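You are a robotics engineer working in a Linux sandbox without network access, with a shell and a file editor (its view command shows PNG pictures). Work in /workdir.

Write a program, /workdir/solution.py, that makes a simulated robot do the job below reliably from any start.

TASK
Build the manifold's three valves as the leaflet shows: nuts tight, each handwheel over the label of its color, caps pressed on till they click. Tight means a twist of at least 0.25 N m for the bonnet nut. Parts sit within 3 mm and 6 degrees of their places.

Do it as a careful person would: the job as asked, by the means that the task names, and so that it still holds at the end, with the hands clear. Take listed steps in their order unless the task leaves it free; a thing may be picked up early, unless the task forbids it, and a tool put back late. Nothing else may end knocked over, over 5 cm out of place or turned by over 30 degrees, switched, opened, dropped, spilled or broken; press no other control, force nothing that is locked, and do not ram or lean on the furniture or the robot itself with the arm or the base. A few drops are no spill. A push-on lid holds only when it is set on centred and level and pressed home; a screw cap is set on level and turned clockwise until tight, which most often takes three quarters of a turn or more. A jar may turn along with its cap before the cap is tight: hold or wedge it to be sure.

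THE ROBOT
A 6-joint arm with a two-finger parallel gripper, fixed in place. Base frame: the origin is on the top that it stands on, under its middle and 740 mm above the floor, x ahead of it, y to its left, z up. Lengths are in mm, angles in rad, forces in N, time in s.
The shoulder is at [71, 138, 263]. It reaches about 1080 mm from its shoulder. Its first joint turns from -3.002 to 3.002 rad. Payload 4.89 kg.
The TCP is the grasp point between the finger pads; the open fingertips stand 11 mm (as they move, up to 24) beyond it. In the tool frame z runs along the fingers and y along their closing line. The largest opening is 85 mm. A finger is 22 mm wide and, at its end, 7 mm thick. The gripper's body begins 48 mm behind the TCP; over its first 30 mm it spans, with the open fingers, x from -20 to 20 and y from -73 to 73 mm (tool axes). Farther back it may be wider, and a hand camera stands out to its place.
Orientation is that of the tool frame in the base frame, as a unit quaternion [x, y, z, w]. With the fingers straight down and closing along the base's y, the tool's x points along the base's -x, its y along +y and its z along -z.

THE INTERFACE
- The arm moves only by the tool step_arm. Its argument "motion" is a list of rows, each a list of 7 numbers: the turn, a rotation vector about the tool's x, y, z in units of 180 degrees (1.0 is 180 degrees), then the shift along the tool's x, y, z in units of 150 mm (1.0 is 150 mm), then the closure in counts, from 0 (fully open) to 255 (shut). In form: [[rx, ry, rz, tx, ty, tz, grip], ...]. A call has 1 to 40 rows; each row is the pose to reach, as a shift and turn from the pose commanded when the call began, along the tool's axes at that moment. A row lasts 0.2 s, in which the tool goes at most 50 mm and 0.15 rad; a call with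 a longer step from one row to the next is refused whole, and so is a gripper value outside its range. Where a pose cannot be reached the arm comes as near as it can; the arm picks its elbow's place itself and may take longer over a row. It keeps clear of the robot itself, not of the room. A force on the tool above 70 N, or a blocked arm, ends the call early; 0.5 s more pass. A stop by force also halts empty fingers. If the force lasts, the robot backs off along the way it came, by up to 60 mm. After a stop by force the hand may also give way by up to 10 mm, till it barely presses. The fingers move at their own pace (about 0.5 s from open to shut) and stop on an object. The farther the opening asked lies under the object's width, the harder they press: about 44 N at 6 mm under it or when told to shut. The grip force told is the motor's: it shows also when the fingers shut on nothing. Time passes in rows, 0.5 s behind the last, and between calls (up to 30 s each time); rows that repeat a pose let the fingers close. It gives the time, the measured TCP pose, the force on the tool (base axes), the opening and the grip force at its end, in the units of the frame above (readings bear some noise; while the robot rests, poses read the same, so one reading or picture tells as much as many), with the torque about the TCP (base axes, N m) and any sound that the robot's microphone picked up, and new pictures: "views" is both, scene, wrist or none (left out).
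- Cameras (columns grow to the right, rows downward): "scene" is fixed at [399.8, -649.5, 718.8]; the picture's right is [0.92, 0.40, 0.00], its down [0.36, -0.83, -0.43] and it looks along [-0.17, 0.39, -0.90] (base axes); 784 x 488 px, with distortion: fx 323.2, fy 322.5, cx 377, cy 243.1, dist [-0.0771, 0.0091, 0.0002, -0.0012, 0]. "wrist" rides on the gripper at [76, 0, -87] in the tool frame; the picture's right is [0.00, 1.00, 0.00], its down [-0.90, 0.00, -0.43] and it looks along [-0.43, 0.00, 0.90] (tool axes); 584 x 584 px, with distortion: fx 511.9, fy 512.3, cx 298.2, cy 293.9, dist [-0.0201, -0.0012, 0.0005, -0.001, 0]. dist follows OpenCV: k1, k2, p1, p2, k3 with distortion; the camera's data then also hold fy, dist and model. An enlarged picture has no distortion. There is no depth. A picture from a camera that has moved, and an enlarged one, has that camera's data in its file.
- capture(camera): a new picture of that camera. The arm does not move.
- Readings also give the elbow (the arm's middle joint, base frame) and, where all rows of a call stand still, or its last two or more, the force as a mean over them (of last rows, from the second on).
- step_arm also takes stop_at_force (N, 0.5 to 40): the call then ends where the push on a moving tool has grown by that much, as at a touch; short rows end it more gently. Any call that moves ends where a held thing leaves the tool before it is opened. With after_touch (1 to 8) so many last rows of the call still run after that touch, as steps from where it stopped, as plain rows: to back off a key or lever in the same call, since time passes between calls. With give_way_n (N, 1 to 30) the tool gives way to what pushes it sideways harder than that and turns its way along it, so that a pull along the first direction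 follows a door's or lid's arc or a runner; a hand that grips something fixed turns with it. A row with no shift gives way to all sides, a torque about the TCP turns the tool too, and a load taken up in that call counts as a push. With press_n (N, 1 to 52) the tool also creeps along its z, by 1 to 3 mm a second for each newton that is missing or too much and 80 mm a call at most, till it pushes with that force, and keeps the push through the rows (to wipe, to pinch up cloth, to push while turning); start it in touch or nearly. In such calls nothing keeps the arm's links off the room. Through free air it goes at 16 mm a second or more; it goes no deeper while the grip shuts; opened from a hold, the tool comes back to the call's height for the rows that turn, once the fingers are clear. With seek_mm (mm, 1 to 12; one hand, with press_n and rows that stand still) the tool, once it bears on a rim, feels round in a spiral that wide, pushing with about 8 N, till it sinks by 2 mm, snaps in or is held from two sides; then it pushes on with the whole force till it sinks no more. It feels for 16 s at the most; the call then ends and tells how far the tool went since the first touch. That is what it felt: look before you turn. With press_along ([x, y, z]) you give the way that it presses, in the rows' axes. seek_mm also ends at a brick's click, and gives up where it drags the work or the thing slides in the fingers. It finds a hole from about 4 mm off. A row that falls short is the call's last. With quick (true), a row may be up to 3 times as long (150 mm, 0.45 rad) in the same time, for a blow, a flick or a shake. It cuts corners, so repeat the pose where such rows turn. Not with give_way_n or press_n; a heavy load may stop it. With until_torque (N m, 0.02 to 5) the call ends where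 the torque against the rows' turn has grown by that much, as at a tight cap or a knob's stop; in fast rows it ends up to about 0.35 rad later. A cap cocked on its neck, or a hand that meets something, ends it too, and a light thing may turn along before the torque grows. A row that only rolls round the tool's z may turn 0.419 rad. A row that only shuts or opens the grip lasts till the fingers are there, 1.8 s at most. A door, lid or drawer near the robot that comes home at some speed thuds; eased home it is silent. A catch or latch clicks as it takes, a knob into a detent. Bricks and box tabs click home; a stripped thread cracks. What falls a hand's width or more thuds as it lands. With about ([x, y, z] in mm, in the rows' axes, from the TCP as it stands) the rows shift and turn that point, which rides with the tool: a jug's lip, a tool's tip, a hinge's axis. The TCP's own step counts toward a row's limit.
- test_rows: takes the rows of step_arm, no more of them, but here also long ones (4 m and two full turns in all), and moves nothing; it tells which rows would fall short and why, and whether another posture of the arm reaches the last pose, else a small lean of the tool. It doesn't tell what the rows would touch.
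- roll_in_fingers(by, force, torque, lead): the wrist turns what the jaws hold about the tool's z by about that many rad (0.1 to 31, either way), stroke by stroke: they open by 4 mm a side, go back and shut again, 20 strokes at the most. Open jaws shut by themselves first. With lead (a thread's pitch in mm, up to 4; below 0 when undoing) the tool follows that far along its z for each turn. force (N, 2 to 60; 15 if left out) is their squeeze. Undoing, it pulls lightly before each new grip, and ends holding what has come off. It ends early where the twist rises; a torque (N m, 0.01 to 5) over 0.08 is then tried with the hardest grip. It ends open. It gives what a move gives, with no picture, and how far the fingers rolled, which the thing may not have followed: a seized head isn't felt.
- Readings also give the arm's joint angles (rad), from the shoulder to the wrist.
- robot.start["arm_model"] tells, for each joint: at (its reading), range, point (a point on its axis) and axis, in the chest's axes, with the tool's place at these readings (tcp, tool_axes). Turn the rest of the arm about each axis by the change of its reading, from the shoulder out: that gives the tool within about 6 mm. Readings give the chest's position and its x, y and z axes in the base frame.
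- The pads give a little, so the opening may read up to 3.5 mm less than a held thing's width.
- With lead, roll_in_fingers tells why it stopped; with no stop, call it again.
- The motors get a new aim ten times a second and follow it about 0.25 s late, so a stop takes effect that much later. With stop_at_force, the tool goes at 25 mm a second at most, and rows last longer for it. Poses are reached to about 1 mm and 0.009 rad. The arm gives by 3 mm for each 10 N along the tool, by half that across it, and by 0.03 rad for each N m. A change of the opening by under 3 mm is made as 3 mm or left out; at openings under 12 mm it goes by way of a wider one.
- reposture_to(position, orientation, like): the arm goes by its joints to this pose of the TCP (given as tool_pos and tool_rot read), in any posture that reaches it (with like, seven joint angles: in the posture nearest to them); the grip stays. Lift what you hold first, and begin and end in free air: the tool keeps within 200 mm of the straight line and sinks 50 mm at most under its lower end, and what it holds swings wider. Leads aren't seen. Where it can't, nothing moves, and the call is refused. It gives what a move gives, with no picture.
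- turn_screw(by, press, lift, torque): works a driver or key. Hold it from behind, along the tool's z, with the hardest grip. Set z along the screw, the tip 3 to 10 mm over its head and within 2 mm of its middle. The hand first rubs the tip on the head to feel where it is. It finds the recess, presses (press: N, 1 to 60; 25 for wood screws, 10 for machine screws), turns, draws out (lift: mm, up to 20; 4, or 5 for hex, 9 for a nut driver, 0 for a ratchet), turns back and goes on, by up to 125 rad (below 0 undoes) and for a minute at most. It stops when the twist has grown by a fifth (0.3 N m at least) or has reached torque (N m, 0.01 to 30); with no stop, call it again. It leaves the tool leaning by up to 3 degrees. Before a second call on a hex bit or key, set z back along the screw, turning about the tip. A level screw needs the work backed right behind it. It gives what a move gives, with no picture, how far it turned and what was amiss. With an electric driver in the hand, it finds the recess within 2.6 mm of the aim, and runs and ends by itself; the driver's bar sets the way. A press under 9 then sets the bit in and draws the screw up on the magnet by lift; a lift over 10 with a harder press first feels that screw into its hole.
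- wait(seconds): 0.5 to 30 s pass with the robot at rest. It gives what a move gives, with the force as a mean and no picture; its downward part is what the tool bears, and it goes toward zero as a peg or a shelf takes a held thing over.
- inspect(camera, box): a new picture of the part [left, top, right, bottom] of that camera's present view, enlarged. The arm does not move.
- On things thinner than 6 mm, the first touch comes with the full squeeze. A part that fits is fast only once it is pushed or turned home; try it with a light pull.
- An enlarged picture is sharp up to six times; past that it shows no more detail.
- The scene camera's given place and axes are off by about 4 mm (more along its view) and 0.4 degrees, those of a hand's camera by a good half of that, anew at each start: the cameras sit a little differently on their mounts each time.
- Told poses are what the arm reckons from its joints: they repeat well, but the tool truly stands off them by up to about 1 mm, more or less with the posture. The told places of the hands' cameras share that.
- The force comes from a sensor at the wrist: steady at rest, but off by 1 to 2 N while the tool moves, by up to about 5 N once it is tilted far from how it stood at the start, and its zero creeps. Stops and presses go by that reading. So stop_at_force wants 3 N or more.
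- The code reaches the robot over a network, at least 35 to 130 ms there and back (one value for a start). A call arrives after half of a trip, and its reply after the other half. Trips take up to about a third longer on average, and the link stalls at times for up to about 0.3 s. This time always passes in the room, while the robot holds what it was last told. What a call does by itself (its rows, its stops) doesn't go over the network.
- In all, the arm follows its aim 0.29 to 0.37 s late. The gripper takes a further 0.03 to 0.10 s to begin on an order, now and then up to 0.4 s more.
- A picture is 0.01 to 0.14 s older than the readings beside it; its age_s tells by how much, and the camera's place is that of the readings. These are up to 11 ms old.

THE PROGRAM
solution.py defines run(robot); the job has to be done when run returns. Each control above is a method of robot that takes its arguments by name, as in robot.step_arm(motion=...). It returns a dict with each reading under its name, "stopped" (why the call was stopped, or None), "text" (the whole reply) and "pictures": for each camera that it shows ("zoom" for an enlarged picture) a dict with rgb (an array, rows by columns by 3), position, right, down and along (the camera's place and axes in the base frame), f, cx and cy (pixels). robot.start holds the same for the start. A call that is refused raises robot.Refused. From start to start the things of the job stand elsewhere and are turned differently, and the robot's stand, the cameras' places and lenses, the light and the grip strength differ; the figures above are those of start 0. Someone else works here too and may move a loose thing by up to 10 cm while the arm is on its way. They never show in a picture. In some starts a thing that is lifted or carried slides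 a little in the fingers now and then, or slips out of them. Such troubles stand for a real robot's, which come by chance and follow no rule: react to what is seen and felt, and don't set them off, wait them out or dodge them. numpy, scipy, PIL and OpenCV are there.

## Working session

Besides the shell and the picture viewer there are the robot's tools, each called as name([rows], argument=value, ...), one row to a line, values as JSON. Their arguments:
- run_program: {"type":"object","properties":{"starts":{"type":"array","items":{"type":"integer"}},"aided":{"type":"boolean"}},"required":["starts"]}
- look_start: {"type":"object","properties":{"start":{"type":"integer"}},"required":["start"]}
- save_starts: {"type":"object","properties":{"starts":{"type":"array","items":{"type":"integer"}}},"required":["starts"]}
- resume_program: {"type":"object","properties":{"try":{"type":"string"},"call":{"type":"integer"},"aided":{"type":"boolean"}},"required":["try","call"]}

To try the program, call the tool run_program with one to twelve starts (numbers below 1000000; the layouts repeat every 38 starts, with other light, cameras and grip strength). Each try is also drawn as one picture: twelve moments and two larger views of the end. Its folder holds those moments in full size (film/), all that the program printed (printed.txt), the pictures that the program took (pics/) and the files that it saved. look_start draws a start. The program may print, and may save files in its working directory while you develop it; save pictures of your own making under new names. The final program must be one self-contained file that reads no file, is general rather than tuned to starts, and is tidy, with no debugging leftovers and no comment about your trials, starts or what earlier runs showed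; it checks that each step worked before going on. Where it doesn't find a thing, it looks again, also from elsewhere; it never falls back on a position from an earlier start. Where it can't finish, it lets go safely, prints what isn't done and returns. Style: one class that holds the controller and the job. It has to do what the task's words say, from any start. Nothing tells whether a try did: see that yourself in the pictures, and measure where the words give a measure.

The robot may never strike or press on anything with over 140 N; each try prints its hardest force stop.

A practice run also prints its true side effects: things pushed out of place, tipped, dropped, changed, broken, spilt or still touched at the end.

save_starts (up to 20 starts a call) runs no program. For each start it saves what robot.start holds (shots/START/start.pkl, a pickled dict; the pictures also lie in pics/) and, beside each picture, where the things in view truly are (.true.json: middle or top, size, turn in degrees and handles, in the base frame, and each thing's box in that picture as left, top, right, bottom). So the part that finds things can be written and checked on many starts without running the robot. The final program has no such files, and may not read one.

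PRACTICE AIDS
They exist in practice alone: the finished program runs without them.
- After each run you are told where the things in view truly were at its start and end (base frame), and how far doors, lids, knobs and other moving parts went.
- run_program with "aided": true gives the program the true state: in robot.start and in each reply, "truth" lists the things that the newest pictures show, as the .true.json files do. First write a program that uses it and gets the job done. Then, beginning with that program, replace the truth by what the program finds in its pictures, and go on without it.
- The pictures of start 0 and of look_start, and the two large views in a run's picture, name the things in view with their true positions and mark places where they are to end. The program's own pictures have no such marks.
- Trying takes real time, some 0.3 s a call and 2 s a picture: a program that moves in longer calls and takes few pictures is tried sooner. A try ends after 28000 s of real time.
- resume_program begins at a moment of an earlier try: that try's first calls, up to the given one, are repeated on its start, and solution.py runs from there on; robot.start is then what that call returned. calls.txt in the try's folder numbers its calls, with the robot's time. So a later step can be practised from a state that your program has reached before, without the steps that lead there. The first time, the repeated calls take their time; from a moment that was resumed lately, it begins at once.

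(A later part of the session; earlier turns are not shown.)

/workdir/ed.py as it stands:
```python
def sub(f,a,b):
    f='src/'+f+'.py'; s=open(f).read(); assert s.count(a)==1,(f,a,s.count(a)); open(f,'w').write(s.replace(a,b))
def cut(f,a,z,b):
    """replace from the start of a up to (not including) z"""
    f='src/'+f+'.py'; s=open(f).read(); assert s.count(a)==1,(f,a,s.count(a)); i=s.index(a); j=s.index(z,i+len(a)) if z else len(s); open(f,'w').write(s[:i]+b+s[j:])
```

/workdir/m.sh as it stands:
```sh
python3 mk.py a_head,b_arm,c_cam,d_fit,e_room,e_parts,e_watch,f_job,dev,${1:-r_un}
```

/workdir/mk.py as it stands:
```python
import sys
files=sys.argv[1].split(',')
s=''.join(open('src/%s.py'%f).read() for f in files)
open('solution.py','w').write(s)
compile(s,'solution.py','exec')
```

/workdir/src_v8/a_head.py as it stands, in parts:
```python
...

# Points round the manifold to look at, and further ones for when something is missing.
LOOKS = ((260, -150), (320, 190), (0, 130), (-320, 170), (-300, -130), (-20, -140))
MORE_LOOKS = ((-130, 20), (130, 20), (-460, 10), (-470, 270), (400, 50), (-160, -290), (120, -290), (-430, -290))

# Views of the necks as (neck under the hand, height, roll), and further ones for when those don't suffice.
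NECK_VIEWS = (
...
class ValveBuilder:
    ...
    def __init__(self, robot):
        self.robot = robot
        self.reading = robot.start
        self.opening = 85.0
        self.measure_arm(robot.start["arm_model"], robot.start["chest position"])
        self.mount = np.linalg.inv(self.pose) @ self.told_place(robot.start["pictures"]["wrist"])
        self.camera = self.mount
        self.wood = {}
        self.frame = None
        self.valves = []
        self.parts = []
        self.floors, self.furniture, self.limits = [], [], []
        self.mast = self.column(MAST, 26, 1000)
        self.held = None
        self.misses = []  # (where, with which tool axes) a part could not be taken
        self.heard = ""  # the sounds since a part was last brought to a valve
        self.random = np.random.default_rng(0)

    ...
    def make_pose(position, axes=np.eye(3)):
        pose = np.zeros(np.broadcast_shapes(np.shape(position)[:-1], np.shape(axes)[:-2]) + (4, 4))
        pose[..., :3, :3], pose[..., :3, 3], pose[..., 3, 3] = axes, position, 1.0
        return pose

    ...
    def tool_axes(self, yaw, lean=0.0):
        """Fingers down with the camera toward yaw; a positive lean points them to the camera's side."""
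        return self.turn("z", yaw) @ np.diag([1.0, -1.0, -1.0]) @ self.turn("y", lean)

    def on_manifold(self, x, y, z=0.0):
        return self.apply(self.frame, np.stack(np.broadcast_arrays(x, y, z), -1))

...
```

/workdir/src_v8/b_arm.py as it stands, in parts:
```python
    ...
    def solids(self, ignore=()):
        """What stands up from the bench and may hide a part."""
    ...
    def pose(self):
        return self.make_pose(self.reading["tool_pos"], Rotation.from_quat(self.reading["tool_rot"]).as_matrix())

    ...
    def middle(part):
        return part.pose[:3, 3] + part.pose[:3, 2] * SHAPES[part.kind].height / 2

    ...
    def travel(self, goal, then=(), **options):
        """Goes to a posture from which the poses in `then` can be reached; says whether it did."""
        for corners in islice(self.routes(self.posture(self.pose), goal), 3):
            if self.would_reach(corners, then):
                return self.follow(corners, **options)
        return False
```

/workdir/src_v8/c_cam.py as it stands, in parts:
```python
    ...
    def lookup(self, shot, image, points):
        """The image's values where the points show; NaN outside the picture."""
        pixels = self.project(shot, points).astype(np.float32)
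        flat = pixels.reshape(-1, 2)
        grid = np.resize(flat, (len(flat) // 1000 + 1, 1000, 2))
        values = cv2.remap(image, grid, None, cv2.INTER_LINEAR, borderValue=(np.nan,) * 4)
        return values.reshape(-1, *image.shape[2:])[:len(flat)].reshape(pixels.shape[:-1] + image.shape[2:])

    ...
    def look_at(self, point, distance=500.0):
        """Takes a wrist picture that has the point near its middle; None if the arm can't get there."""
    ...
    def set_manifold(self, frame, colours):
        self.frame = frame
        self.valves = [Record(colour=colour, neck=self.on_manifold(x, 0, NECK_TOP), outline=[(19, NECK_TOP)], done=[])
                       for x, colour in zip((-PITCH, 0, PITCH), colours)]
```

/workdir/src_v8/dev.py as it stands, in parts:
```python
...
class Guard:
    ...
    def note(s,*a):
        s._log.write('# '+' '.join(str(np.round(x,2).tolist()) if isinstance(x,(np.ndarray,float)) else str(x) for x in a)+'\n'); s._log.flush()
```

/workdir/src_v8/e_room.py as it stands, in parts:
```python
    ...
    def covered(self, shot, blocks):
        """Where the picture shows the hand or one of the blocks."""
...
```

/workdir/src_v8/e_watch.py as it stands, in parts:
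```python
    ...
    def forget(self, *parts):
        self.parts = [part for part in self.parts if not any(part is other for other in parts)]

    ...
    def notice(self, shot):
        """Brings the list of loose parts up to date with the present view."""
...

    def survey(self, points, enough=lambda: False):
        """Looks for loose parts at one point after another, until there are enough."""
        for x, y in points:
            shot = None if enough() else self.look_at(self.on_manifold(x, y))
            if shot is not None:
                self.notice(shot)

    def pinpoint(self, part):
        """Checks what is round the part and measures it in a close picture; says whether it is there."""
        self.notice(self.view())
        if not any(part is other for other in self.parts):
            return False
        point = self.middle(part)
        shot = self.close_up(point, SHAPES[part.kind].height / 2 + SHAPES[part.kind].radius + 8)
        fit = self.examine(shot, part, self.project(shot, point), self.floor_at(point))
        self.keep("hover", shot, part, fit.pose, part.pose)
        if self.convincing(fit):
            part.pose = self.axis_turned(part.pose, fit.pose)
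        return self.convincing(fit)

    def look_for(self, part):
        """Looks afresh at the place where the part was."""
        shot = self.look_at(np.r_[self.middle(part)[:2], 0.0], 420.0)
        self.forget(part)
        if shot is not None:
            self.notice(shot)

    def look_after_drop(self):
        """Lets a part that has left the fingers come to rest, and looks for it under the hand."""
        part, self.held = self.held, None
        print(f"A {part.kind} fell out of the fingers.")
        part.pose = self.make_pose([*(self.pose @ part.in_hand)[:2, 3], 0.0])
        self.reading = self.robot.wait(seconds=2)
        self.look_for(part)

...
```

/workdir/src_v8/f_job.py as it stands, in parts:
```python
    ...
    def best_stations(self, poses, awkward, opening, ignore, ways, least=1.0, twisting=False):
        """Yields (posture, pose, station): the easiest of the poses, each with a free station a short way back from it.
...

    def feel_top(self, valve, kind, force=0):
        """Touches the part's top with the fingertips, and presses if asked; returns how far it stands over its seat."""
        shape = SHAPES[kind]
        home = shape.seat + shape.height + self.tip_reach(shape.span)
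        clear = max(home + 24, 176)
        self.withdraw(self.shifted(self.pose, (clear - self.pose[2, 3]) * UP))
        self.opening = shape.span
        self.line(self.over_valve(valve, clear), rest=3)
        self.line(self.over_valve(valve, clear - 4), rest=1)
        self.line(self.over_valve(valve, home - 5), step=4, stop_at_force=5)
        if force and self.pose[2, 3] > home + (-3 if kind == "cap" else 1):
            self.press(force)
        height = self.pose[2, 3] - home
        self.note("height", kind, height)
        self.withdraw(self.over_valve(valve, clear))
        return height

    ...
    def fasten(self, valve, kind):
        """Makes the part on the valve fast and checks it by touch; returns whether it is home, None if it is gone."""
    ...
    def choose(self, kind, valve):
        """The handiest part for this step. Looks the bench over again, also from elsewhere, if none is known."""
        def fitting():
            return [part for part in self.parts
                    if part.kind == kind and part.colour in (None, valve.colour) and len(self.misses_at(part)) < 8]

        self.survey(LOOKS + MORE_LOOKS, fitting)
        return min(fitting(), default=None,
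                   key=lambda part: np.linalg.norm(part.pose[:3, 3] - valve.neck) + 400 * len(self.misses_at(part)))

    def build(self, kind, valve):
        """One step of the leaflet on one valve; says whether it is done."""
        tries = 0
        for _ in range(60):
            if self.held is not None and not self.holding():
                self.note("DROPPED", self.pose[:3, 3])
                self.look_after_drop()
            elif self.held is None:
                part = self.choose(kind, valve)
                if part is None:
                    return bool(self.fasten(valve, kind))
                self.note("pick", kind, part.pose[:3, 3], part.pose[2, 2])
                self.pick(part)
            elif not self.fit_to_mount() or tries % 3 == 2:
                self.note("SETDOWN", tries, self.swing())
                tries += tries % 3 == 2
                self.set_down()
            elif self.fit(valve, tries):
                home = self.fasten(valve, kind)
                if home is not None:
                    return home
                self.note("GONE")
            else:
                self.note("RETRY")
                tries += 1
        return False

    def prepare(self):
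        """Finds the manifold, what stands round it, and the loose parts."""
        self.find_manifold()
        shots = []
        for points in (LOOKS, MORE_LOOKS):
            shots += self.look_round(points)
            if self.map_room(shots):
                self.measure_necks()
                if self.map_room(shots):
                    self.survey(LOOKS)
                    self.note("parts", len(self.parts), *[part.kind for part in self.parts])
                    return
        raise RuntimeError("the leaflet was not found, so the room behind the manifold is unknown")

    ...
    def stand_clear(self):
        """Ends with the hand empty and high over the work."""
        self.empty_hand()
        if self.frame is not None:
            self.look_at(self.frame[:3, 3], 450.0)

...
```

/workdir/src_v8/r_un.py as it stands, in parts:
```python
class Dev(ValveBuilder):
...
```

```bash
cd /workdir; cat > /tmp/e.py <<'EOF'
from ed import *
cut('src/e_watch.py','    def survey(self','    def pinpoint(self','''    def inspect_bench(self, point, distance=500.0):
        """Looks for loose parts round that point; returns the picture, or None if the arm can't get there."""
        shot = self.look_at(point, distance)
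        if shot is not None:
            self.notice(shot)
        return shot

    def comb_bench(self, enough):
        """Looks the bench over, each time where most is unseen, and then again from nearer, until there is enough."""
        for distance in (500.0, 380.0):
            unseen = self.on_manifold(*np.mgrid[-600:601:30, -360:451:30].reshape(2, -1), 10.0)
            unseen = unseen[np.all([self.distance(unseen, block) > 10 for block in self.limits + self.solids()], 0)]
            for _ in range(25):
                if enough() or not len(unseen):
                    break
                apart = np.linalg.norm(unseen[:, None] - unseen, axis=-1)
                likely = 1 / (200 + np.linalg.norm(unseen - self.last_lost, axis=1))
                target = (np.exp(-(apart / 120) ** 2) @ likely).argmax()
                shot, left = self.inspect_bench(unseen[target], distance), apart[target] > 45
                if shot is not None:
                    blind = cv2.dilate(self.covered(shot, self.solids()).astype(np.float32), np.ones((25, 25)),
                                       borderType=cv2.BORDER_CONSTANT, borderValue=1)
                    far = np.linalg.norm(unseen - shot.pose[:3, 3], axis=1) > 1.5 * distance
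                    left &= far | (self.lookup(shot, blind, unseen) != 0)
                self.note("comb", unseen[target], len(unseen), left.sum())
                unseen = unseen[left]

''')
cut('src/e_watch.py','    def look_for(self','    def look_after_drop(self','''    def look_for(self, part):
        """Looks afresh at the place where the part was."""
        self.last_lost = np.r_[self.middle(part)[:2], 0.0]
        shot = self.look_at(self.last_lost, 420.0)
        self.forget(part)
        if shot is not None:
            self.notice(shot)

''')
sub('src/f_job.py','self.survey(LOOKS + MORE_LOOKS, fitting)','self.comb_bench(fitting)')
sub('src/f_job.py','''                    self.survey(LOOKS)
''','''                    for x, y in LOOKS:
                        self.inspect_bench(self.on_manifold(x, y))
''')
sub('src/f_job.py','''                    return bool(self.fasten(valve, kind))
''','''                    return self.go_over(valve) and bool(self.fasten(valve, kind))
''')
sub('src/f_job.py','''    def feel_top(self''','''    def go_over(self, valve):
        """Brings the empty hand over the valve; says whether it is there."""
        poses = self.make_pose([*valve.neck[:2], 180], self.tool_axes(np.radians(np.arange(0, 360, 15))))
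        stations = self.best_stations(poses, np.zeros(len(poses)), self.opening, [], [(0, 20, 0, 0)])
        return any(self.travel(posture) for posture, _, _ in stations)

    def feel_top(self''')
sub('src/a_head.py','''        self.heard = ""''','''        self.last_lost = np.zeros(3)  # where a part was last looked for
        self.heard = ""''')
sub('src/a_head.py','''and further ones for when something is missing.''','''and further ones for when those don't suffice.''')
sub('src/c_cam.py','''        self.frame = frame
''','''        self.frame, self.last_lost = frame, frame[:3, 3]
''')
EOF
python3 /tmp/e.py; grep -n "survey\|last_lost" src/*.py; sh m.sh; python3 -c "import solution"; cat fin.py | head -40
```

```text
src/dev_aided.py:31:    def survey(s):
src/dev_aided.py:34:            s.note('survey',x,y,shot is not None,s.posture(s.pose))
src/e_watch.py:77:    def survey(self, points, enough=lambda: False):
src/f_job.py:365:        self.survey(LOOKS + MORE_LOOKS, fitting)
src/f_job.py:405:                    self.survey(LOOKS)
src/r_collect.py:5:    b.survey(); b.measure_necks()
src/r_flip.py:23:    b=Flip(Guard(robot,700,3000)); b.find_manifold(); b.survey()
import re,ast
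s=''.join(open('src/%s.py'%f).read() for f in 'a_head,b_arm,c_cam,d_fit,e_room,e_parts,e_watch,f_job,r_fin'.split(','))
s=''.join(l for l in s.splitlines(True) if not re.match(r'\s*self\.(note|keep)\(',l))
open('final.py','w').write(s)
t=ast.parse(s)
print('lines',s.count('\n'),'long',[(i+1,len(l)) for i,l in enumerate(s.splitlines()) if len(l)>120])
names=re.findall(r'def (\w+)',s)+re.findall(r'^([A-Z_]+)\b',s,re.M)+['islice','permutations','product','minimum_filter1d','least_squares']
print('unused',[n for n in names if len(re.findall(r'\b%s\b'%n,s))<2])Traceback (most recent call last):
  File "/tmp/e.py", line 2, in <module>
    cut('src/e_watch.py','    def survey(self','    def pinpoint(self','''    def inspect_bench(self, point, distance=500.0):
    ~~~^^^^^^^^^^^^^^^^^^^^^^^^^^^^^^^^^^^^^^^^^^^^^^^^^^^^^^^^^^^^^^^^^^^^^^^^^^^^^^^^^^^^^^^^^^^^^^^^^^^^^^^^^^^^^^^^^^^^^^
            """Looks for loose parts round that point; returns the picture, or None if the arm can't get there."""
            ^^^^^^^^^^^^^^^^^^^^^^^^^^^^^^^^^^^^^^^^^^^^^^^^^^^^^^^^^^^^^^^^^^^^^^^^^^^^^^^^^^^^^^^^^^^^^^^^^^^^^^
    ...<24 lines>...
    
    
    ''')
    ^^^^
  File "/workdir/ed.py", line 5, in cut
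    f='src/'+f+'.py'; s=open(f).read(); assert s.count(a)==1,(f,a,s.count(a)); i=s.index(a); j=s.index(z,i+len(a)) if z else len(s); open(f,'w').write(s[:i]+b+s[j:])
                        ~~~~^^^
FileNotFoundError: [Errno 2] No such file or directory: 'src/src/e_watch.py.py'
```

```bash
cd /workdir; sed -i "s#'src/\([a-z_]*\)\.py'#'\1'#" /tmp/e.py; PYTHONPATH=. python3 /tmp/e.py; grep -n "survey\|last_lost" src/[a-f]_*.py; sh m.sh; python3 -c "import solution"; python3 fin.py
```

```text
src/a_head.py:115:        self.last_lost = np.zeros(3)  # where a part was last looked for
src/c_cam.py:180:        self.frame, self.last_lost = frame, frame[:3, 3]
src/e_watch.py:93:                likely = 1 / (200 + np.linalg.norm(unseen - self.last_lost, axis=1))
src/e_watch.py:119:        self.last_lost = np.r_[self.middle(part)[:2], 0.0]
src/e_watch.py:120:        shot = self.look_at(self.last_lost, 420.0)
lines 1760 long []
unused ['__init__']
```

```bash
cd /workdir; cat > src/r_comb.py <<'EOF'
def run(robot):
    b=Dev(Guard(robot,1300,9000))
    if abs(robot.start['tool_pos'][0]-X64)<0.05:
        b.run(); return
    b.prepare()
    n=len(b.parts); b.parts=[]
    b.comb_bench(lambda: False)
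    print('parts',n,len(b.parts))
    print(b.go_over(b.valves[0]))
    b.stand_clear()
EOF
head -c 200 runs/042_start64/log.txt; for s in 61 62 65 60; do echo; head -c 100 runs/042_start$s/log.txt; done
```

```text
# {'tool_pos': [569.1, 159.5, 279.6], 'tool_rot': [0.0, 1.0, 0.0, 0.0], 'width': 85.2, 'joint angles': [0.051, 0.14, 0.0, 1.857, 1.998, 1.571, 0.051], 'chest position': [0.1, 0.0, 263.0], 'arm_model':
# {'tool_pos': [320.9, -346.8, 364.5], 'tool_rot': [-0.002, 1.0, -0.001, -0.001], 'width': 85.2, 'jo
# {'tool_pos': [450.7, -202.0, 361.7], 'tool_rot': [-0.001, 1.0, -0.002, 0.0], 'width': 85.1, 'joint
# {'tool_pos': [-103.8, 609.0, 375.8], 'tool_rot': [-0.001, 1.0, 0.001, 0.0], 'width': 85.1, 'joint 
# {'tool_pos': [5.6, -529.4, 334.7], 'tool_rot': [0.0, 1.0, 0.0, 0.0], 'width': 85.1, 'joint angles'
```

```bash
cd /workdir; sed -i 's/X64/569.1/' src/r_comb.py; sh m.sh r_comb
```

```text
(no output)
```

run_program(starts=[64,61,62,65,60,29,33])

```text
start 64: the program crashed; ended at 0 s after 0 calls; force stops 0; side effects: none; picture: runs/043_start64/film.png
truly, at the start (base frame, mm): valve cartridge middle [419.0, -90.0, 32.0], turned -29.0 degrees; chrome cover middle [184.0, -73.0, 11.0], turned -132.0 degrees; blue handwheel middle [81.0, -384.0, 8.0], turned 116.0 degrees; valve cartridge middle [464.0, -39.0, 32.0], turned -50.0 degrees; chrome cover middle [434.0, -315.0, 11.0], turned 120.0 degrees; red handwheel middle [179.0, -291.0, 8.0], turned 22.0 degrees; valve cartridge middle [423.0, 16.0, 32.0], turned -59.0 degrees; chrome cover middle [296.0, -309.0, 11.0], turned -178.0 degrees; green handwheel middle [319.0, 12.0, 8.0], turned -137.0 degrees; bonnet nut middle [742.0, -176.0, 8.0], turned -103.0 degrees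; stem cap middle [682.0, -62.0, 8.0], turned 162.0 degrees; bonnet nut middle [588.0, 7.0, 8.0], turned 64.0 degrees; stem cap middle [367.0, -317.0, 8.0], turned -116.0 degrees; bonnet nut middle [652.0, -192.0, 8.0], turned 109.0 degrees; stem cap middle [167.0, -181.0, 8.0], turned -82.0 degrees
truly, at the end (base frame, mm): valve cartridge middle [419.0, -90.0, 32.0], turned -29.0 degrees; chrome cover middle [184.0, -73.0, 11.0], turned -132.0 degrees; blue handwheel middle [81.0, -384.0, 8.0], turned 116.0 degrees; valve cartridge middle [464.0, -39.0, 32.0], turned -50.0 degrees; chrome cover middle [434.0, -315.0, 11.0], turned 120.0 degrees; red handwheel middle [179.0, -291.0, 8.0], turned 22.0 degrees; valve cartridge middle [423.0, 16.0, 32.0], turned -59.0 degrees; chrome cover middle [296.0, -309.0, 11.0], turned -178.0 degrees; green handwheel middle [319.0, 12.0, 8.0], turned -137.0 degrees; bonnet nut middle [742.0, -176.0, 8.0], turned -103.0 degrees; stem cap middle [682.0, -62.0, 8.0], turned 162.0 degrees; bonnet nut middle [588.0, 7.0, 8.0], turned 64.0 degrees; stem cap middle [367.0, -317.0, 8.0], turned -116.0 degrees; bonnet nut middle [652.0, -192.0, 8.0], turned 109.0 degrees; stem cap middle [167.0, -181.0, 8.0], turned -82.0 degrees
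Traceback (most recent call last):
  File "solution.py", line 1805, in run
    b=Dev(Guard(robot,1300,9000))
      ^^^
NameError: name 'Dev' is not defined

start 61: the program crashed; ended at 0 s after 0 calls; force stops 0; side effects: none; picture: runs/043_start61/film.png
truly, at the start (base frame, mm): valve cartridge middle [343.0, -378.0, 32.0], turned 31.0 degrees; chrome cover middle [219.0, -285.0, 11.0], turned 140.0 degrees; blue handwheel middle [312.0, -198.0, 8.0], turned 28.0 degrees; valve cartridge middle [431.0, -146.0, 32.0], turned -102.0 degrees; chrome cover middle [326.0, -103.0, 11.0], turned -114.0 degrees; red handwheel middle [410.0, -393.0, 8.0], turned 87.0 degrees; valve cartridge middle [676.0, -499.0, 32.0], turned 112.0 degrees; chrome cover middle [184.0, -206.0, 11.0], turned 179.0 degrees; green handwheel middle [178.0, -370.0, 8.0], turned 85.0 degrees; bonnet nut middle [755.0, -329.0, 8.0], turned -50.0 degrees; stem cap middle [493.0, -101.0, 8.0], turned 16.0 degrees; bonnet nut middle [571.0, -135.0, 8.0], turned -48.0 degrees; stem cap middle [381.0, -220.0, 8.0], turned 177.0 degrees; bonnet nut middle [567.0, -394.0, 8.0], turned 152.0 degrees; stem cap middle [245.0, -152.0, 8.0], turned -104.0 degrees; leaflet middle [407.0, -550.0, 133.0], turned -177.0 degrees
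truly, at the end (base frame, mm): valve cartridge middle [343.0, -378.0, 32.0], turned 31.0 degrees; chrome cover middle [219.0, -285.0, 11.0], turned 140.0 degrees; blue handwheel middle [312.0, -198.0, 8.0], turned 28.0 degrees; valve cartridge middle [431.0, -146.0, 32.0], turned -102.0 degrees; chrome cover middle [326.0, -103.0, 11.0], turned -114.0 degrees; red handwheel middle [410.0, -393.0, 8.0], turned 87.0 degrees; valve cartridge middle [676.0, -499.0, 32.0], turned 112.0 degrees; chrome cover middle [184.0, -206.0, 11.0], turned 179.0 degrees; green handwheel middle [178.0, -370.0, 8.0], turned 85.0 degrees; bonnet nut middle [755.0, -329.0, 8.0], turned -50.0 degrees; stem cap middle [493.0, -101.0, 8.0], turned 16.0 degrees; bonnet nut middle [571.0, -135.0, 8.0], turned -48.0 degrees; stem cap middle [381.0, -220.0, 8.0], turned 177.0 degrees; bonnet nut middle [567.0, -394.0, 8.0], turned 152.0 degrees; stem cap middle [245.0, -152.0, 8.0], turned -104.0 degrees; leaflet middle [407.0, -550.0, 133.0], turned -177.0 degrees
Traceback (most recent call last):
  File "solution.py", line 1805, in run
    b=Dev(Guard(robot,1300,9000))
      ^^^
NameError: name 'Dev' is not defined

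start 62: the program crashed; ended at 0 s after 0 calls; force stops 0; side effects: none; picture: runs/043_start62/film.png
truly, at the start (base frame, mm): valve cartridge middle [373.0, -853.0, 32.0], turned 27.0 degrees; chrome cover middle [67.0, -585.0, 11.0], turned -98.0 degrees; blue handwheel middle [130.0, -320.0, 8.0], turned 50.0 degrees; valve cartridge middle [255.0, -431.0, 32.0], turned -131.0 degrees; chrome cover middle [30.0, -404.0, 11.0], turned 148.0 degrees; red handwheel middle [-188.0, -471.0, 8.0], turned 167.0 degrees; valve cartridge middle [151.0, -617.0, 32.0], turned 121.0 degrees; chrome cover middle [58.0, -292.0, 11.0], turned -46.0 degrees; green handwheel middle [-52.0, -372.0, 8.0], turned -130.0 degrees; bonnet nut middle [402.0, -627.0, 8.0], turned 122.0 degrees; stem cap middle [297.0, -522.0, 8.0], turned -136.0 degrees; bonnet nut middle [506.0, -845.0, 8.0], turned 52.0 degrees; stem cap middle [427.0, -446.0, 8.0], turned -6.0 degrees; bonnet nut middle [170.0, -707.0, 8.0], turned 172.0 degrees; stem cap middle [232.0, -693.0, 8.0], turned -149.0 degrees
truly, at the end (base frame, mm): valve cartridge middle [373.0, -853.0, 32.0], turned 27.0 degrees; chrome cover middle [67.0, -585.0, 11.0], turned -98.0 degrees; blue handwheel middle [130.0, -320.0, 8.0], turned 50.0 degrees; valve cartridge middle [255.0, -431.0, 32.0], turned -131.0 degrees; chrome cover middle [30.0, -404.0, 11.0], turned 148.0 degrees; red handwheel middle [-188.0, -471.0, 8.0], turned 167.0 degrees; valve cartridge middle [151.0, -617.0, 32.0], turned 121.0 degrees; chrome cover middle [58.0, -292.0, 11.0], turned -46.0 degrees; green handwheel middle [-52.0, -372.0, 8.0], turned -130.0 degrees; bonnet nut middle [402.0, -627.0, 8.0], turned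 122.0 degrees; stem cap middle [297.0, -522.0, 8.0], turned -136.0 degrees; bonnet nut middle [506.0, -845.0, 8.0], turned 52.0 degrees; stem cap middle [427.0, -446.0, 8.0], turned -6.0 degrees; bonnet nut middle [170.0, -707.0, 8.0], turned 172.0 degrees; stem cap middle [232.0, -693.0, 8.0], turned -149.0 degrees
Traceback (most recent call last):
  File "solution.py", line 1805, in run
    b=Dev(Guard(robot,1300,9000))
      ^^^
NameError: name 'Dev' is not defined

start 65: the program crashed; ended at 0 s after 0 calls; force stops 0; side effects: none; picture: runs/043_start65/film.png
truly, at the start (base frame, mm): valve cartridge middle [346.0, 979.0, 32.0], turned 150.0 degrees; chrome cover middle [106.0, 379.0, 11.0], turned 16.0 degrees; blue handwheel middle [434.0, 281.0, 8.0], turned -61.0 degrees; valve cartridge middle [331.0, 898.0, 32.0], turned -78.0 degrees; chrome cover middle [405.0, 585.0, 11.0], turned 84.0 degrees; red handwheel middle [610.0, 300.0, 8.0], turned -69.0 degrees; valve cartridge middle [328.0, 751.0, 32.0], turned 84.0 degrees; chrome cover middle [119.0, 535.0, 11.0], turned -51.0 degrees; green handwheel middle [274.0, 335.0, 8.0], turned -43.0 degrees; bonnet nut middle [98.0, 900.0, 8.0], turned -176.0 degrees; stem cap middle [180.0, 668.0, 8.0], turned -138.0 degrees; bonnet nut middle [423.0, 653.0, 8.0], turned -105.0 degrees; stem cap middle [207.0, 276.0, 8.0], turned -14.0 degrees; bonnet nut middle [460.0, 920.0, 8.0], turned -84.0 degrees; stem cap middle [440.0, 721.0, 8.0], turned -159.0 degrees
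truly, at the end (base frame, mm): valve cartridge middle [346.0, 979.0, 32.0], turned 150.0 degrees; chrome cover middle [106.0, 379.0, 11.0], turned 16.0 degrees; blue handwheel middle [434.0, 281.0, 8.0], turned -61.0 degrees; valve cartridge middle [331.0, 898.0, 32.0], turned -78.0 degrees; chrome cover middle [405.0, 585.0, 11.0], turned 84.0 degrees; red handwheel middle [610.0, 300.0, 8.0], turned -69.0 degrees; valve cartridge middle [328.0, 751.0, 32.0], turned 84.0 degrees; chrome cover middle [119.0, 535.0, 11.0], turned -51.0 degrees; green handwheel middle [274.0, 335.0, 8.0], turned -43.0 degrees; bonnet nut middle [98.0, 900.0, 8.0], turned -176.0 degrees; stem cap middle [180.0, 668.0, 8.0], turned -138.0 degrees; bonnet nut middle [423.0, 653.0, 8.0], turned -105.0 degrees; stem cap middle [207.0, 276.0, 8.0], turned -14.0 degrees; bonnet nut middle [460.0, 920.0, 8.0], turned -84.0 degrees; stem cap middle [440.0, 721.0, 8.0], turned -159.0 degrees
Traceback (most recent call last):
  File "solution.py", line 1805, in run
    b=Dev(Guard(robot,1300,9000))
      ^^^
NameError: name 'Dev' is not defined

start 60: the program crashed; ended at 0 s after 0 calls; force stops 0; side effects: none; picture: runs/043_start60/film.png
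truly, at the start (base frame, mm): valve cartridge middle [315.0, -415.0, 32.0], turned -135.0 degrees; chrome cover middle [341.0, -520.0, 11.0], turned 18.0 degrees; blue handwheel middle [63.0, -561.0, 8.0], turned -144.0 degrees; valve cartridge middle [430.0, -751.0, 32.0], turned 68.0 degrees; chrome cover middle [218.0, -390.0, 11.0], turned 146.0 degrees; red handwheel middle [-55.0, -402.0, 8.0], turned -74.0 degrees; valve cartridge middle [310.0, -973.0, 32.0], turned -155.0 degrees; chrome cover middle [-12.0, -495.0, 11.0], turned -63.0 degrees; green handwheel middle [183.0, -258.0, 8.0], turned -128.0 degrees; bonnet nut middle [457.0, -509.0, 8.0], turned -136.0 degrees; stem cap middle [108.0, -643.0, 8.0], turned -43.0 degrees; bonnet nut middle [349.0, -790.0, 8.0], turned 50.0 degrees; stem cap middle [157.0, -698.0, 8.0], turned 130.0 degrees; bonnet nut middle [418.0, -876.0, 8.0], turned 85.0 degrees; stem cap middle [88.0, -297.0, 8.0], turned -93.0 degrees; leaflet middle [5.0, -738.0, 133.0], turned 135.0 degrees
truly, at the end (base frame, mm): valve cartridge middle [315.0, -415.0, 32.0], turned -135.0 degrees; chrome cover middle [341.0, -520.0, 11.0], turned 18.0 degrees; blue handwheel middle [63.0, -561.0, 8.0], turned -144.0 degrees; valve cartridge middle [430.0, -751.0, 32.0], turned 68.0 degrees; chrome cover middle [218.0, -390.0, 11.0], turned 146.0 degrees; red handwheel middle [-55.0, -402.0, 8.0], turned -74.0 degrees; valve cartridge middle [310.0, -973.0, 32.0], turned -155.0 degrees; chrome cover middle [-12.0, -495.0, 11.0], turned -63.0 degrees; green handwheel middle [183.0, -258.0, 8.0], turned -128.0 degrees; bonnet nut middle [457.0, -509.0, 8.0], turned -136.0 degrees; stem cap middle [108.0, -643.0, 8.0], turned -43.0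 degrees; bonnet nut middle [349.0, -790.0, 8.0], turned 50.0 degrees; stem cap middle [157.0, -698.0, 8.0], turned 130.0 degrees; bonnet nut middle [418.0, -876.0, 8.0], turned 85.0 degrees; stem cap middle [88.0, -297.0, 8.0], turned -93.0 degrees; leaflet middle [5.0, -738.0, 133.0], turned 135.0 degrees
Traceback (most recent call last):
  File "solution.py", line 1805, in run
    b=Dev(Guard(robot,1300,9000))
      ^^^
NameError: name 'Dev' is not defined

start 29: the program crashed; ended at 0 s after 0 calls; force stops 0; side effects: none; picture: runs/043_start29/film.png
truly, at the start (base frame, mm): valve cartridge middle [364.0, -134.0, 32.0], turned 174.0 degrees; chrome cover middle [410.0, -370.0, 11.0], turned 166.0 degrees; blue handwheel middle [390.0, -54.0, 8.0], turned -27.0 degrees; valve cartridge middle [688.0, -484.0, 32.0], turned 23.0 degrees; chrome cover middle [309.0, -373.0, 11.0], turned 139.0 degrees; red handwheel middle [131.0, -363.0, 8.0], turned 62.0 degrees; valve cartridge middle [639.0, -433.0, 10.0], turned -5.0 degrees; chrome cover middle [236.0, -100.0, 11.0], turned 35.0 degrees; green handwheel middle [229.0, -253.0, 8.0], turned -33.0 degrees; bonnet nut middle [655.0, -57.0, 8.0], turned 159.0 degrees; stem cap middle [460.0, -117.0, 8.0], turned 57.0 degrees; bonnet nut middle [554.0, -144.0, 8.0], turned 175.0 degrees; stem cap middle [693.0, -216.0, 8.0], turned -107.0 degrees; bonnet nut middle [512.0, -376.0, 8.0], turned -116.0 degrees; stem cap middle [223.0, -171.0, 8.0], turned 19.0 degrees; cartridge holder middle [633.0, -291.0, 9.0], turned -178.0 degrees
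truly, at the end (base frame, mm): valve cartridge middle [364.0, -134.0, 32.0], turned 174.0 degrees; chrome cover middle [410.0, -370.0, 11.0], turned 166.0 degrees; blue handwheel middle [390.0, -54.0, 8.0], turned -27.0 degrees; valve cartridge middle [688.0, -484.0, 32.0], turned 23.0 degrees; chrome cover middle [309.0, -373.0, 11.0], turned 139.0 degrees; red handwheel middle [131.0, -363.0, 8.0], turned 62.0 degrees; valve cartridge middle [639.0, -433.0, 10.0], turned -5.0 degrees; chrome cover middle [236.0, -100.0, 11.0], turned 35.0 degrees; green handwheel middle [229.0, -253.0, 8.0], turned -33.0 degrees; bonnet nut middle [655.0, -57.0, 8.0], turned 159.0 degrees; stem cap middle [460.0, -117.0, 8.0], turned 57.0 degrees; bonnet nut middle [554.0, -144.0, 8.0], turned 175.0 degrees; stem cap middle [693.0, -216.0, 8.0], turned -107.0 degrees; bonnet nut middle [512.0, -376.0, 8.0], turned -116.0 degrees; stem cap middle [223.0, -171.0, 8.0], turned 19.0 degrees; cartridge holder middle [633.0, -291.0, 9.0], turned -178.0 degrees
Traceback (most recent call last):
  File "solution.py", line 1805, in run
    b=Dev(Guard(robot,1300,9000))
      ^^^
NameError: name 'Dev' is not defined

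start 33: the program crashed; ended at 0 s after 0 calls; force stops 0; side effects: none; picture: runs/043_start33/film.png
truly, at the start (base frame, mm): valve cartridge middle [525.0, -171.0, 32.0], turned -100.0 degrees; chrome cover middle [296.0, -115.0, 11.0], turned -45.0 degrees; blue handwheel middle [117.0, -546.0, 8.0], turned -91.0 degrees; valve cartridge middle [456.0, -140.0, 32.0], turned 154.0 degrees; chrome cover middle [382.0, -189.0, 11.0], turned -82.0 degrees; red handwheel middle [131.0, -374.0, 8.0], turned -170.0 degrees; valve cartridge middle [593.0, -207.0, 32.0], turned 155.0 degrees; chrome cover middle [205.0, -382.0, 11.0], turned 6.0 degrees; green handwheel middle [151.0, -270.0, 8.0], turned -155.0 degrees; bonnet nut middle [557.0, -411.0, 8.0], turned 69.0 degrees; stem cap middle [286.0, -187.0, 8.0], turned -134.0 degrees; bonnet nut middle [446.0, -395.0, 8.0], turned 14.0 degrees; stem cap middle [375.0, -390.0, 8.0], turned -175.0 degrees; bonnet nut middle [675.0, -107.0, 8.0], turned -102.0 degrees; stem cap middle [266.0, -405.0, 8.0], turned -69.0 degrees; leaflet middle [413.0, -551.0, 133.0], turned -180.0 degrees
truly, at the end (base frame, mm): valve cartridge middle [525.0, -171.0, 32.0], turned -100.0 degrees; chrome cover middle [296.0, -115.0, 11.0], turned -45.0 degrees; blue handwheel middle [117.0, -546.0, 8.0], turned -91.0 degrees; valve cartridge middle [456.0, -140.0, 32.0], turned 154.0 degrees; chrome cover middle [382.0, -189.0, 11.0], turned -82.0 degrees; red handwheel middle [131.0, -374.0, 8.0], turned -170.0 degrees; valve cartridge middle [593.0, -207.0, 32.0], turned 155.0 degrees; chrome cover middle [205.0, -382.0, 11.0], turned 6.0 degrees; green handwheel middle [151.0, -270.0, 8.0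], turned -155.0 degrees; bonnet nut middle [557.0, -411.0, 8.0], turned 69.0 degrees; stem cap middle [286.0, -187.0, 8.0], turned -134.0 degrees; bonnet nut middle [446.0, -395.0, 8.0], turned 14.0 degrees; stem cap middle [375.0, -390.0, 8.0], turned -175.0 degrees; bonnet nut middle [675.0, -107.0, 8.0], turned -102.0 degrees; stem cap middle [266.0, -405.0, 8.0], turned -69.0 degrees; leaflet middle [413.0, -551.0, 133.0], turned -180.0 degrees
Traceback (most recent call last):
  File "solution.py", line 1805, in run
    b=Dev(Guard(robot,1300,9000))
      ^^^
NameError: name 'Dev' is not defined
```

```bash
cd /workdir; (sed -n '1,/^def run/p' src/r_un.py | sed '$d'; cat src/r_comb.py) > /tmp/rc.py; mv /tmp/rc.py src/r_comb.py; cat src/r_comb.py; sh m.sh r_comb; python3 -c "import solution; print(solution.Dev, solution.Guard)"
```

```text
class Dev(ValveBuilder):
    def note(s,*a): s.robot.note(*a)
    def keep(s,tag,shot,part,pose,prior):
        with open('keep.pkl','ab') as o: _pickle.dump(dict(i=s.robot._i,tag=tag,kind=part.kind,colour=part.colour,pose=pose,prior=prior,cam=shot.pose,tool=shot.tool,lens=shot.lens,opening=shot.opening,wood=s.wood['wrist']),o)
def run(robot):
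    b=Dev(Guard(robot,1300,9000))
    if abs(robot.start['tool_pos'][0]-569.1)<0.05:
        b.run(); return
    b.prepare()
    n=len(b.parts); b.parts=[]
    b.comb_bench(lambda: False)
    print('parts',n,len(b.parts))
    print(b.go_over(b.valves[0]))
    b.stand_clear()
<class 'solution.Dev'> <class 'solution.Guard'>
```

run_program(starts=[64,61,62,65,60,33])

```text
start 64: the program ran to its end; ended at 1489 s after 582 calls; force stops 1, the hardest at 70 N; side effects: none; picture: runs/044_start64/film.png
truly, at the start (base frame, mm): valve cartridge middle [419.0, -90.0, 32.0], turned -29.0 degrees; chrome cover middle [184.0, -73.0, 11.0], turned -132.0 degrees; blue handwheel middle [81.0, -384.0, 8.0], turned 116.0 degrees; valve cartridge middle [464.0, -39.0, 32.0], turned -50.0 degrees; chrome cover middle [434.0, -315.0, 11.0], turned 120.0 degrees; red handwheel middle [179.0, -291.0, 8.0], turned 22.0 degrees; valve cartridge middle [423.0, 16.0, 32.0], turned -59.0 degrees; chrome cover middle [296.0, -309.0, 11.0], turned -178.0 degrees; green handwheel middle [319.0, 12.0, 8.0], turned -137.0 degrees; bonnet nut middle [742.0, -176.0, 8.0], turned -103.0 degrees; stem cap middle [682.0, -62.0, 8.0], turned 162.0 degrees; bonnet nut middle [588.0, 7.0, 8.0], turned 64.0 degrees; stem cap middle [367.0, -317.0, 8.0], turned -116.0 degrees; bonnet nut middle [652.0, -192.0, 8.0], turned 109.0 degrees; stem cap middle [167.0, -181.0, 8.0], turned -82.0 degrees
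truly, at the end (base frame, mm): chrome cover middle [280.0, -200.0, 85.0], turned -176.0 degrees; blue handwheel middle [470.0, -200.0, 114.0], turned 170.0 degrees; chrome cover middle [469.0, -200.0, 85.0], turned 130.0 degrees; red handwheel middle [375.0, -200.0, 114.0], turned 60.0 degrees; valve cartridge middle [280.0, -200.0, 98.0], turned -109.0 degrees; chrome cover middle [375.0, -200.0, 85.0], turned -168.0 degrees; green handwheel middle [280.0, -200.0, 114.0], turned -179.0 degrees; stem cap middle [375.0, -200.0, 130.0], turned 122.0 degrees; stem cap middle [470.0, -200.0, 130.0], turned -96.0 degrees; stem cap middle [639.0, 6.0, 9.0], turned 83.0 degrees; leaflet middle [375.0, -469.0, 133.0], turned 180.0 degrees; cartridge holder middle [590.0, -240.0, 9.0], turned 180.0 degrees
A cap slid in the fingers.
Not done on the green valve: cap

start 61: the program ran to its end; ended at 451 s after 221 calls; force stops 0; side effects: none; picture: runs/044_start61/film.png
truly, at the start (base frame, mm): valve cartridge middle [343.0, -378.0, 32.0], turned 31.0 degrees; chrome cover middle [219.0, -285.0, 11.0], turned 140.0 degrees; blue handwheel middle [312.0, -198.0, 8.0], turned 28.0 degrees; valve cartridge middle [431.0, -146.0, 32.0], turned -102.0 degrees; chrome cover middle [326.0, -103.0, 11.0], turned -114.0 degrees; red handwheel middle [410.0, -393.0, 8.0], turned 87.0 degrees; valve cartridge middle [676.0, -499.0, 32.0], turned 112.0 degrees; chrome cover middle [184.0, -206.0, 11.0], turned 179.0 degrees; green handwheel middle [178.0, -370.0, 8.0], turned 85.0 degrees; bonnet nut middle [755.0, -329.0, 8.0], turned -50.0 degrees; stem cap middle [493.0, -101.0, 8.0], turned 16.0 degrees; bonnet nut middle [571.0, -135.0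, 8.0], turned -48.0 degrees; stem cap middle [381.0, -220.0, 8.0], turned 177.0 degrees; bonnet nut middle [567.0, -394.0, 8.0], turned 152.0 degrees; stem cap middle [245.0, -152.0, 8.0], turned -104.0 degrees; leaflet middle [407.0, -550.0, 133.0], turned -177.0 degrees
truly, at the end (base frame, mm): valve cartridge middle [343.0, -378.0, 32.0], turned 31.0 degrees; chrome cover middle [219.0, -285.0, 11.0], turned 140.0 degrees; blue handwheel middle [312.0, -198.0, 8.0], turned 28.0 degrees; valve cartridge middle [431.0, -146.0, 32.0], turned -102.0 degrees; chrome cover middle [326.0, -103.0, 11.0], turned -114.0 degrees; red handwheel middle [410.0, -393.0, 8.0], turned 87.0 degrees; valve cartridge middle [676.0, -499.0, 32.0], turned 112.0 degrees; chrome cover middle [184.0, -206.0, 11.0], turned 179.0 degrees; green handwheel middle [178.0, -370.0, 8.0], turned 85.0 degrees; bonnet nut middle [755.0, -329.0, 8.0], turned -50.0 degrees; stem cap middle [493.0, -101.0, 8.0], turned 16.0 degrees; bonnet nut middle [571.0, -135.0, 8.0], turned -48.0 degrees; stem cap middle [381.0, -220.0, 8.0], turned 177.0 degrees; bonnet nut middle [567.0, -394.0, 8.0], turned 152.0 degrees; stem cap middle [245.0, -152.0, 8.0], turned -104.0 degrees; leaflet middle [407.0, -550.0, 133.0], turned -177.0 degrees
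parts 15 15
True

start 62: the program ran to its end; ended at 519 s after 213 calls; force stops 0; side effects: none; picture: runs/044_start62/film.png
truly, at the start (base frame, mm): valve cartridge middle [373.0, -853.0, 32.0], turned 27.0 degrees; chrome cover middle [67.0, -585.0, 11.0], turned -98.0 degrees; blue handwheel middle [130.0, -320.0, 8.0], turned 50.0 degrees; valve cartridge middle [255.0, -431.0, 32.0], turned -131.0 degrees; chrome cover middle [30.0, -404.0, 11.0], turned 148.0 degrees; red handwheel middle [-188.0, -471.0, 8.0], turned 167.0 degrees; valve cartridge middle [151.0, -617.0, 32.0], turned 121.0 degrees; chrome cover middle [58.0, -292.0, 11.0], turned -46.0 degrees; green handwheel middle [-52.0, -372.0, 8.0], turned -130.0 degrees; bonnet nut middle [402.0, -627.0, 8.0], turned 122.0 degrees; stem cap middle [297.0, -522.0, 8.0], turned -136.0 degrees; bonnet nut middle [506.0, -845.0, 8.0], turned 52.0 degrees; stem cap middle [427.0, -446.0, 8.0], turned -6.0 degrees; bonnet nut middle [170.0, -707.0, 8.0], turned 172.0 degrees; stem cap middle [232.0, -693.0, 8.0], turned -149.0 degrees
truly, at the end (base frame, mm): valve cartridge middle [373.0, -853.0, 32.0], turned 27.0 degrees; chrome cover middle [67.0, -585.0, 11.0], turned -98.0 degrees; blue handwheel middle [130.0, -320.0, 8.0], turned 50.0 degrees; valve cartridge middle [255.0, -431.0, 32.0], turned -131.0 degrees; chrome cover middle [30.0, -404.0, 11.0], turned 148.0 degrees; red handwheel middle [-188.0, -471.0, 8.0], turned 167.0 degrees; valve cartridge middle [151.0, -617.0, 32.0], turned 121.0 degrees; chrome cover middle [58.0, -292.0, 11.0], turned -46.0 degrees; green handwheel middle [-52.0, -372.0, 8.0], turned -130.0 degrees; bonnet nut middle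 [402.0, -627.0, 8.0], turned 122.0 degrees; stem cap middle [297.0, -522.0, 8.0], turned -136.0 degrees; bonnet nut middle [506.0, -845.0, 8.0], turned 52.0 degrees; stem cap middle [427.0, -446.0, 8.0], turned -6.0 degrees; bonnet nut middle [170.0, -707.0, 8.0], turned 172.0 degrees; stem cap middle [232.0, -693.0, 8.0], turned -149.0 degrees; leaflet middle [5.0, -738.0, 133.0], turned 135.0 degrees
parts 15 18
True

start 65: the program ran to its end; ended at 375 s after 230 calls; force stops 0; side effects: none; picture: runs/044_start65/film.png
truly, at the start (base frame, mm): valve cartridge middle [346.0, 979.0, 32.0], turned 150.0 degrees; chrome cover middle [106.0, 379.0, 11.0], turned 16.0 degrees; blue handwheel middle [434.0, 281.0, 8.0], turned -61.0 degrees; valve cartridge middle [331.0, 898.0, 32.0], turned -78.0 degrees; chrome cover middle [405.0, 585.0, 11.0], turned 84.0 degrees; red handwheel middle [610.0, 300.0, 8.0], turned -69.0 degrees; valve cartridge middle [328.0, 751.0, 32.0], turned 84.0 degrees; chrome cover middle [119.0, 535.0, 11.0], turned -51.0 degrees; green handwheel middle [274.0, 335.0, 8.0], turned -43.0 degrees; bonnet nut middle [98.0, 900.0, 8.0], turned -176.0 degrees; stem cap middle [180.0, 668.0, 8.0], turned -138.0 degrees; bonnet nut middle [423.0, 653.0, 8.0], turned -105.0 degrees; stem cap middle [207.0, 276.0, 8.0], turned -14.0 degrees; bonnet nut middle [460.0, 920.0, 8.0], turned -84.0 degrees; stem cap middle [440.0, 721.0, 8.0], turned -159.0 degrees
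truly, at the end (base frame, mm): valve cartridge middle [346.0, 979.0, 32.0], turned 150.0 degrees; chrome cover middle [106.0, 379.0, 11.0], turned 16.0 degrees; blue handwheel middle [434.0, 281.0, 8.0], turned -61.0 degrees; valve cartridge middle [331.0, 898.0, 32.0], turned -78.0 degrees; chrome cover middle [405.0, 585.0, 11.0], turned 84.0 degrees; red handwheel middle [610.0, 300.0, 8.0], turned -69.0 degrees; valve cartridge middle [328.0, 751.0, 32.0], turned 84.0 degrees; chrome cover middle [119.0, 535.0, 11.0], turned -51.0 degrees; green handwheel middle [274.0, 335.0, 8.0], turned -43.0 degrees; bonnet nut middle [98.0, 900.0, 8.0], turned -176.0 degrees; stem cap middle [180.0, 668.0, 8.0], turned -138.0 degrees; bonnet nut middle [423.0, 653.0, 8.0], turned -105.0 degrees; stem cap middle [207.0, 276.0, 8.0], turned -14.0 degrees; bonnet nut middle [460.0, 920.0, 8.0], turned -84.0 degrees; stem cap middle [440.0, 721.0, 8.0], turned -159.0 degrees; leaflet middle [568.0, 575.0, 133.0], turned -90.0 degrees
parts 15 15
True

start 60: the program ran to its end; ended at 429 s after 208 calls; force stops 0; side effects: none; picture: runs/044_start60/film.png
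truly, at the start (base frame, mm): valve cartridge middle [315.0, -415.0, 32.0], turned -135.0 degrees; chrome cover middle [341.0, -520.0, 11.0], turned 18.0 degrees; blue handwheel middle [63.0, -561.0, 8.0], turned -144.0 degrees; valve cartridge middle [430.0, -751.0, 32.0], turned 68.0 degrees; chrome cover middle [218.0, -390.0, 11.0], turned 146.0 degrees; red handwheel middle [-55.0, -402.0, 8.0], turned -74.0 degrees; valve cartridge middle [310.0, -973.0, 32.0], turned -155.0 degrees; chrome cover middle [-12.0, -495.0, 11.0], turned -63.0 degrees; green handwheel middle [183.0, -258.0, 8.0], turned -128.0 degrees; bonnet nut middle [457.0, -509.0, 8.0], turned -136.0 degrees; stem cap middle [108.0, -643.0, 8.0], turned -43.0 degrees; bonnet nut middle [349.0, -790.0, 8.0], turned 50.0 degrees; stem cap middle [157.0, -698.0, 8.0], turned 130.0 degrees; bonnet nut middle [418.0, -876.0, 8.0], turned 85.0 degrees; stem cap middle [88.0, -297.0, 8.0], turned -93.0 degrees; leaflet middle [5.0, -738.0, 133.0], turned 135.0 degrees
truly, at the end (base frame, mm): valve cartridge middle [315.0, -415.0, 32.0], turned -135.0 degrees; chrome cover middle [341.0, -520.0, 11.0], turned 18.0 degrees; blue handwheel middle [63.0, -561.0, 8.0], turned -144.0 degrees; valve cartridge middle [430.0, -751.0, 32.0], turned 68.0 degrees; chrome cover middle [218.0, -390.0, 11.0], turned 146.0 degrees; red handwheel middle [-55.0, -402.0, 8.0], turned -74.0 degrees; valve cartridge middle [310.0, -973.0, 32.0], turned -155.0 degrees; chrome cover middle [-12.0, -495.0, 11.0], turned -63.0 degrees; green handwheel middle [183.0, -258.0, 8.0], turned -128.0 degrees; bonnet nut middle [457.0, -509.0, 8.0], turned -136.0 degrees; stem cap middle [108.0, -643.0, 8.0], turned -43.0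 degrees; bonnet nut middle [349.0, -790.0, 8.0], turned 50.0 degrees; stem cap middle [157.0, -698.0, 8.0], turned 130.0 degrees; bonnet nut middle [418.0, -876.0, 8.0], turned 85.0 degrees; stem cap middle [88.0, -297.0, 8.0], turned -93.0 degrees; leaflet middle [5.0, -738.0, 133.0], turned 135.0 degrees
parts 15 15
True

start 33: the program ran to its end; ended at 466 s after 213 calls; force stops 0; side effects: none; picture: runs/044_start33/film.png
truly, at the start (base frame, mm): valve cartridge middle [525.0, -171.0, 32.0], turned -100.0 degrees; chrome cover middle [296.0, -115.0, 11.0], turned -45.0 degrees; blue handwheel middle [117.0, -546.0, 8.0], turned -91.0 degrees; valve cartridge middle [456.0, -140.0, 32.0], turned 154.0 degrees; chrome cover middle [382.0, -189.0, 11.0], turned -82.0 degrees; red handwheel middle [131.0, -374.0, 8.0], turned -170.0 degrees; valve cartridge middle [593.0, -207.0, 32.0], turned 155.0 degrees; chrome cover middle [205.0, -382.0, 11.0], turned 6.0 degrees; green handwheel middle [151.0, -270.0, 8.0], turned -155.0 degrees; bonnet nut middle [557.0, -411.0, 8.0], turned 69.0 degrees; stem cap middle [286.0, -187.0, 8.0], turned -134.0 degrees; bonnet nut middle [446.0, -395.0, 8.0], turned 14.0 degrees; stem cap middle [375.0, -390.0, 8.0], turned -175.0 degrees; bonnet nut middle [675.0, -107.0, 8.0], turned -102.0 degrees; stem cap middle [266.0, -405.0, 8.0], turned -69.0 degrees; leaflet middle [413.0, -551.0, 133.0], turned -180.0 degrees
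truly, at the end (base frame, mm): valve cartridge middle [525.0, -171.0, 32.0], turned -100.0 degrees; chrome cover middle [296.0, -115.0, 11.0], turned -45.0 degrees; blue handwheel middle [117.0, -546.0, 8.0], turned -91.0 degrees; valve cartridge middle [456.0, -140.0, 32.0], turned 154.0 degrees; chrome cover middle [382.0, -189.0, 11.0], turned -82.0 degrees; red handwheel middle [131.0, -374.0, 8.0], turned -170.0 degrees; valve cartridge middle [593.0, -207.0, 32.0], turned 155.0 degrees; chrome cover middle [205.0, -382.0, 11.0], turned 6.0 degrees; green handwheel middle [151.0, -270.0, 8.0], turned -155.0 degrees; bonnet nut middle [557.0, -411.0, 8.0], turned 69.0 degrees; stem cap middle [286.0, -187.0, 8.0], turned -134.0 degrees; bonnet nut middle [446.0, -395.0, 8.0], turned 14.0 degrees; stem cap middle [375.0, -390.0, 8.0], turned -175.0 degrees; bonnet nut middle [675.0, -107.0, 8.0], turned -102.0 degrees; stem cap middle [266.0, -405.0, 8.0], turned -69.0 degrees; leaflet middle [413.0, -551.0, 133.0], turned -180.0 degrees
parts 15 15
True
```

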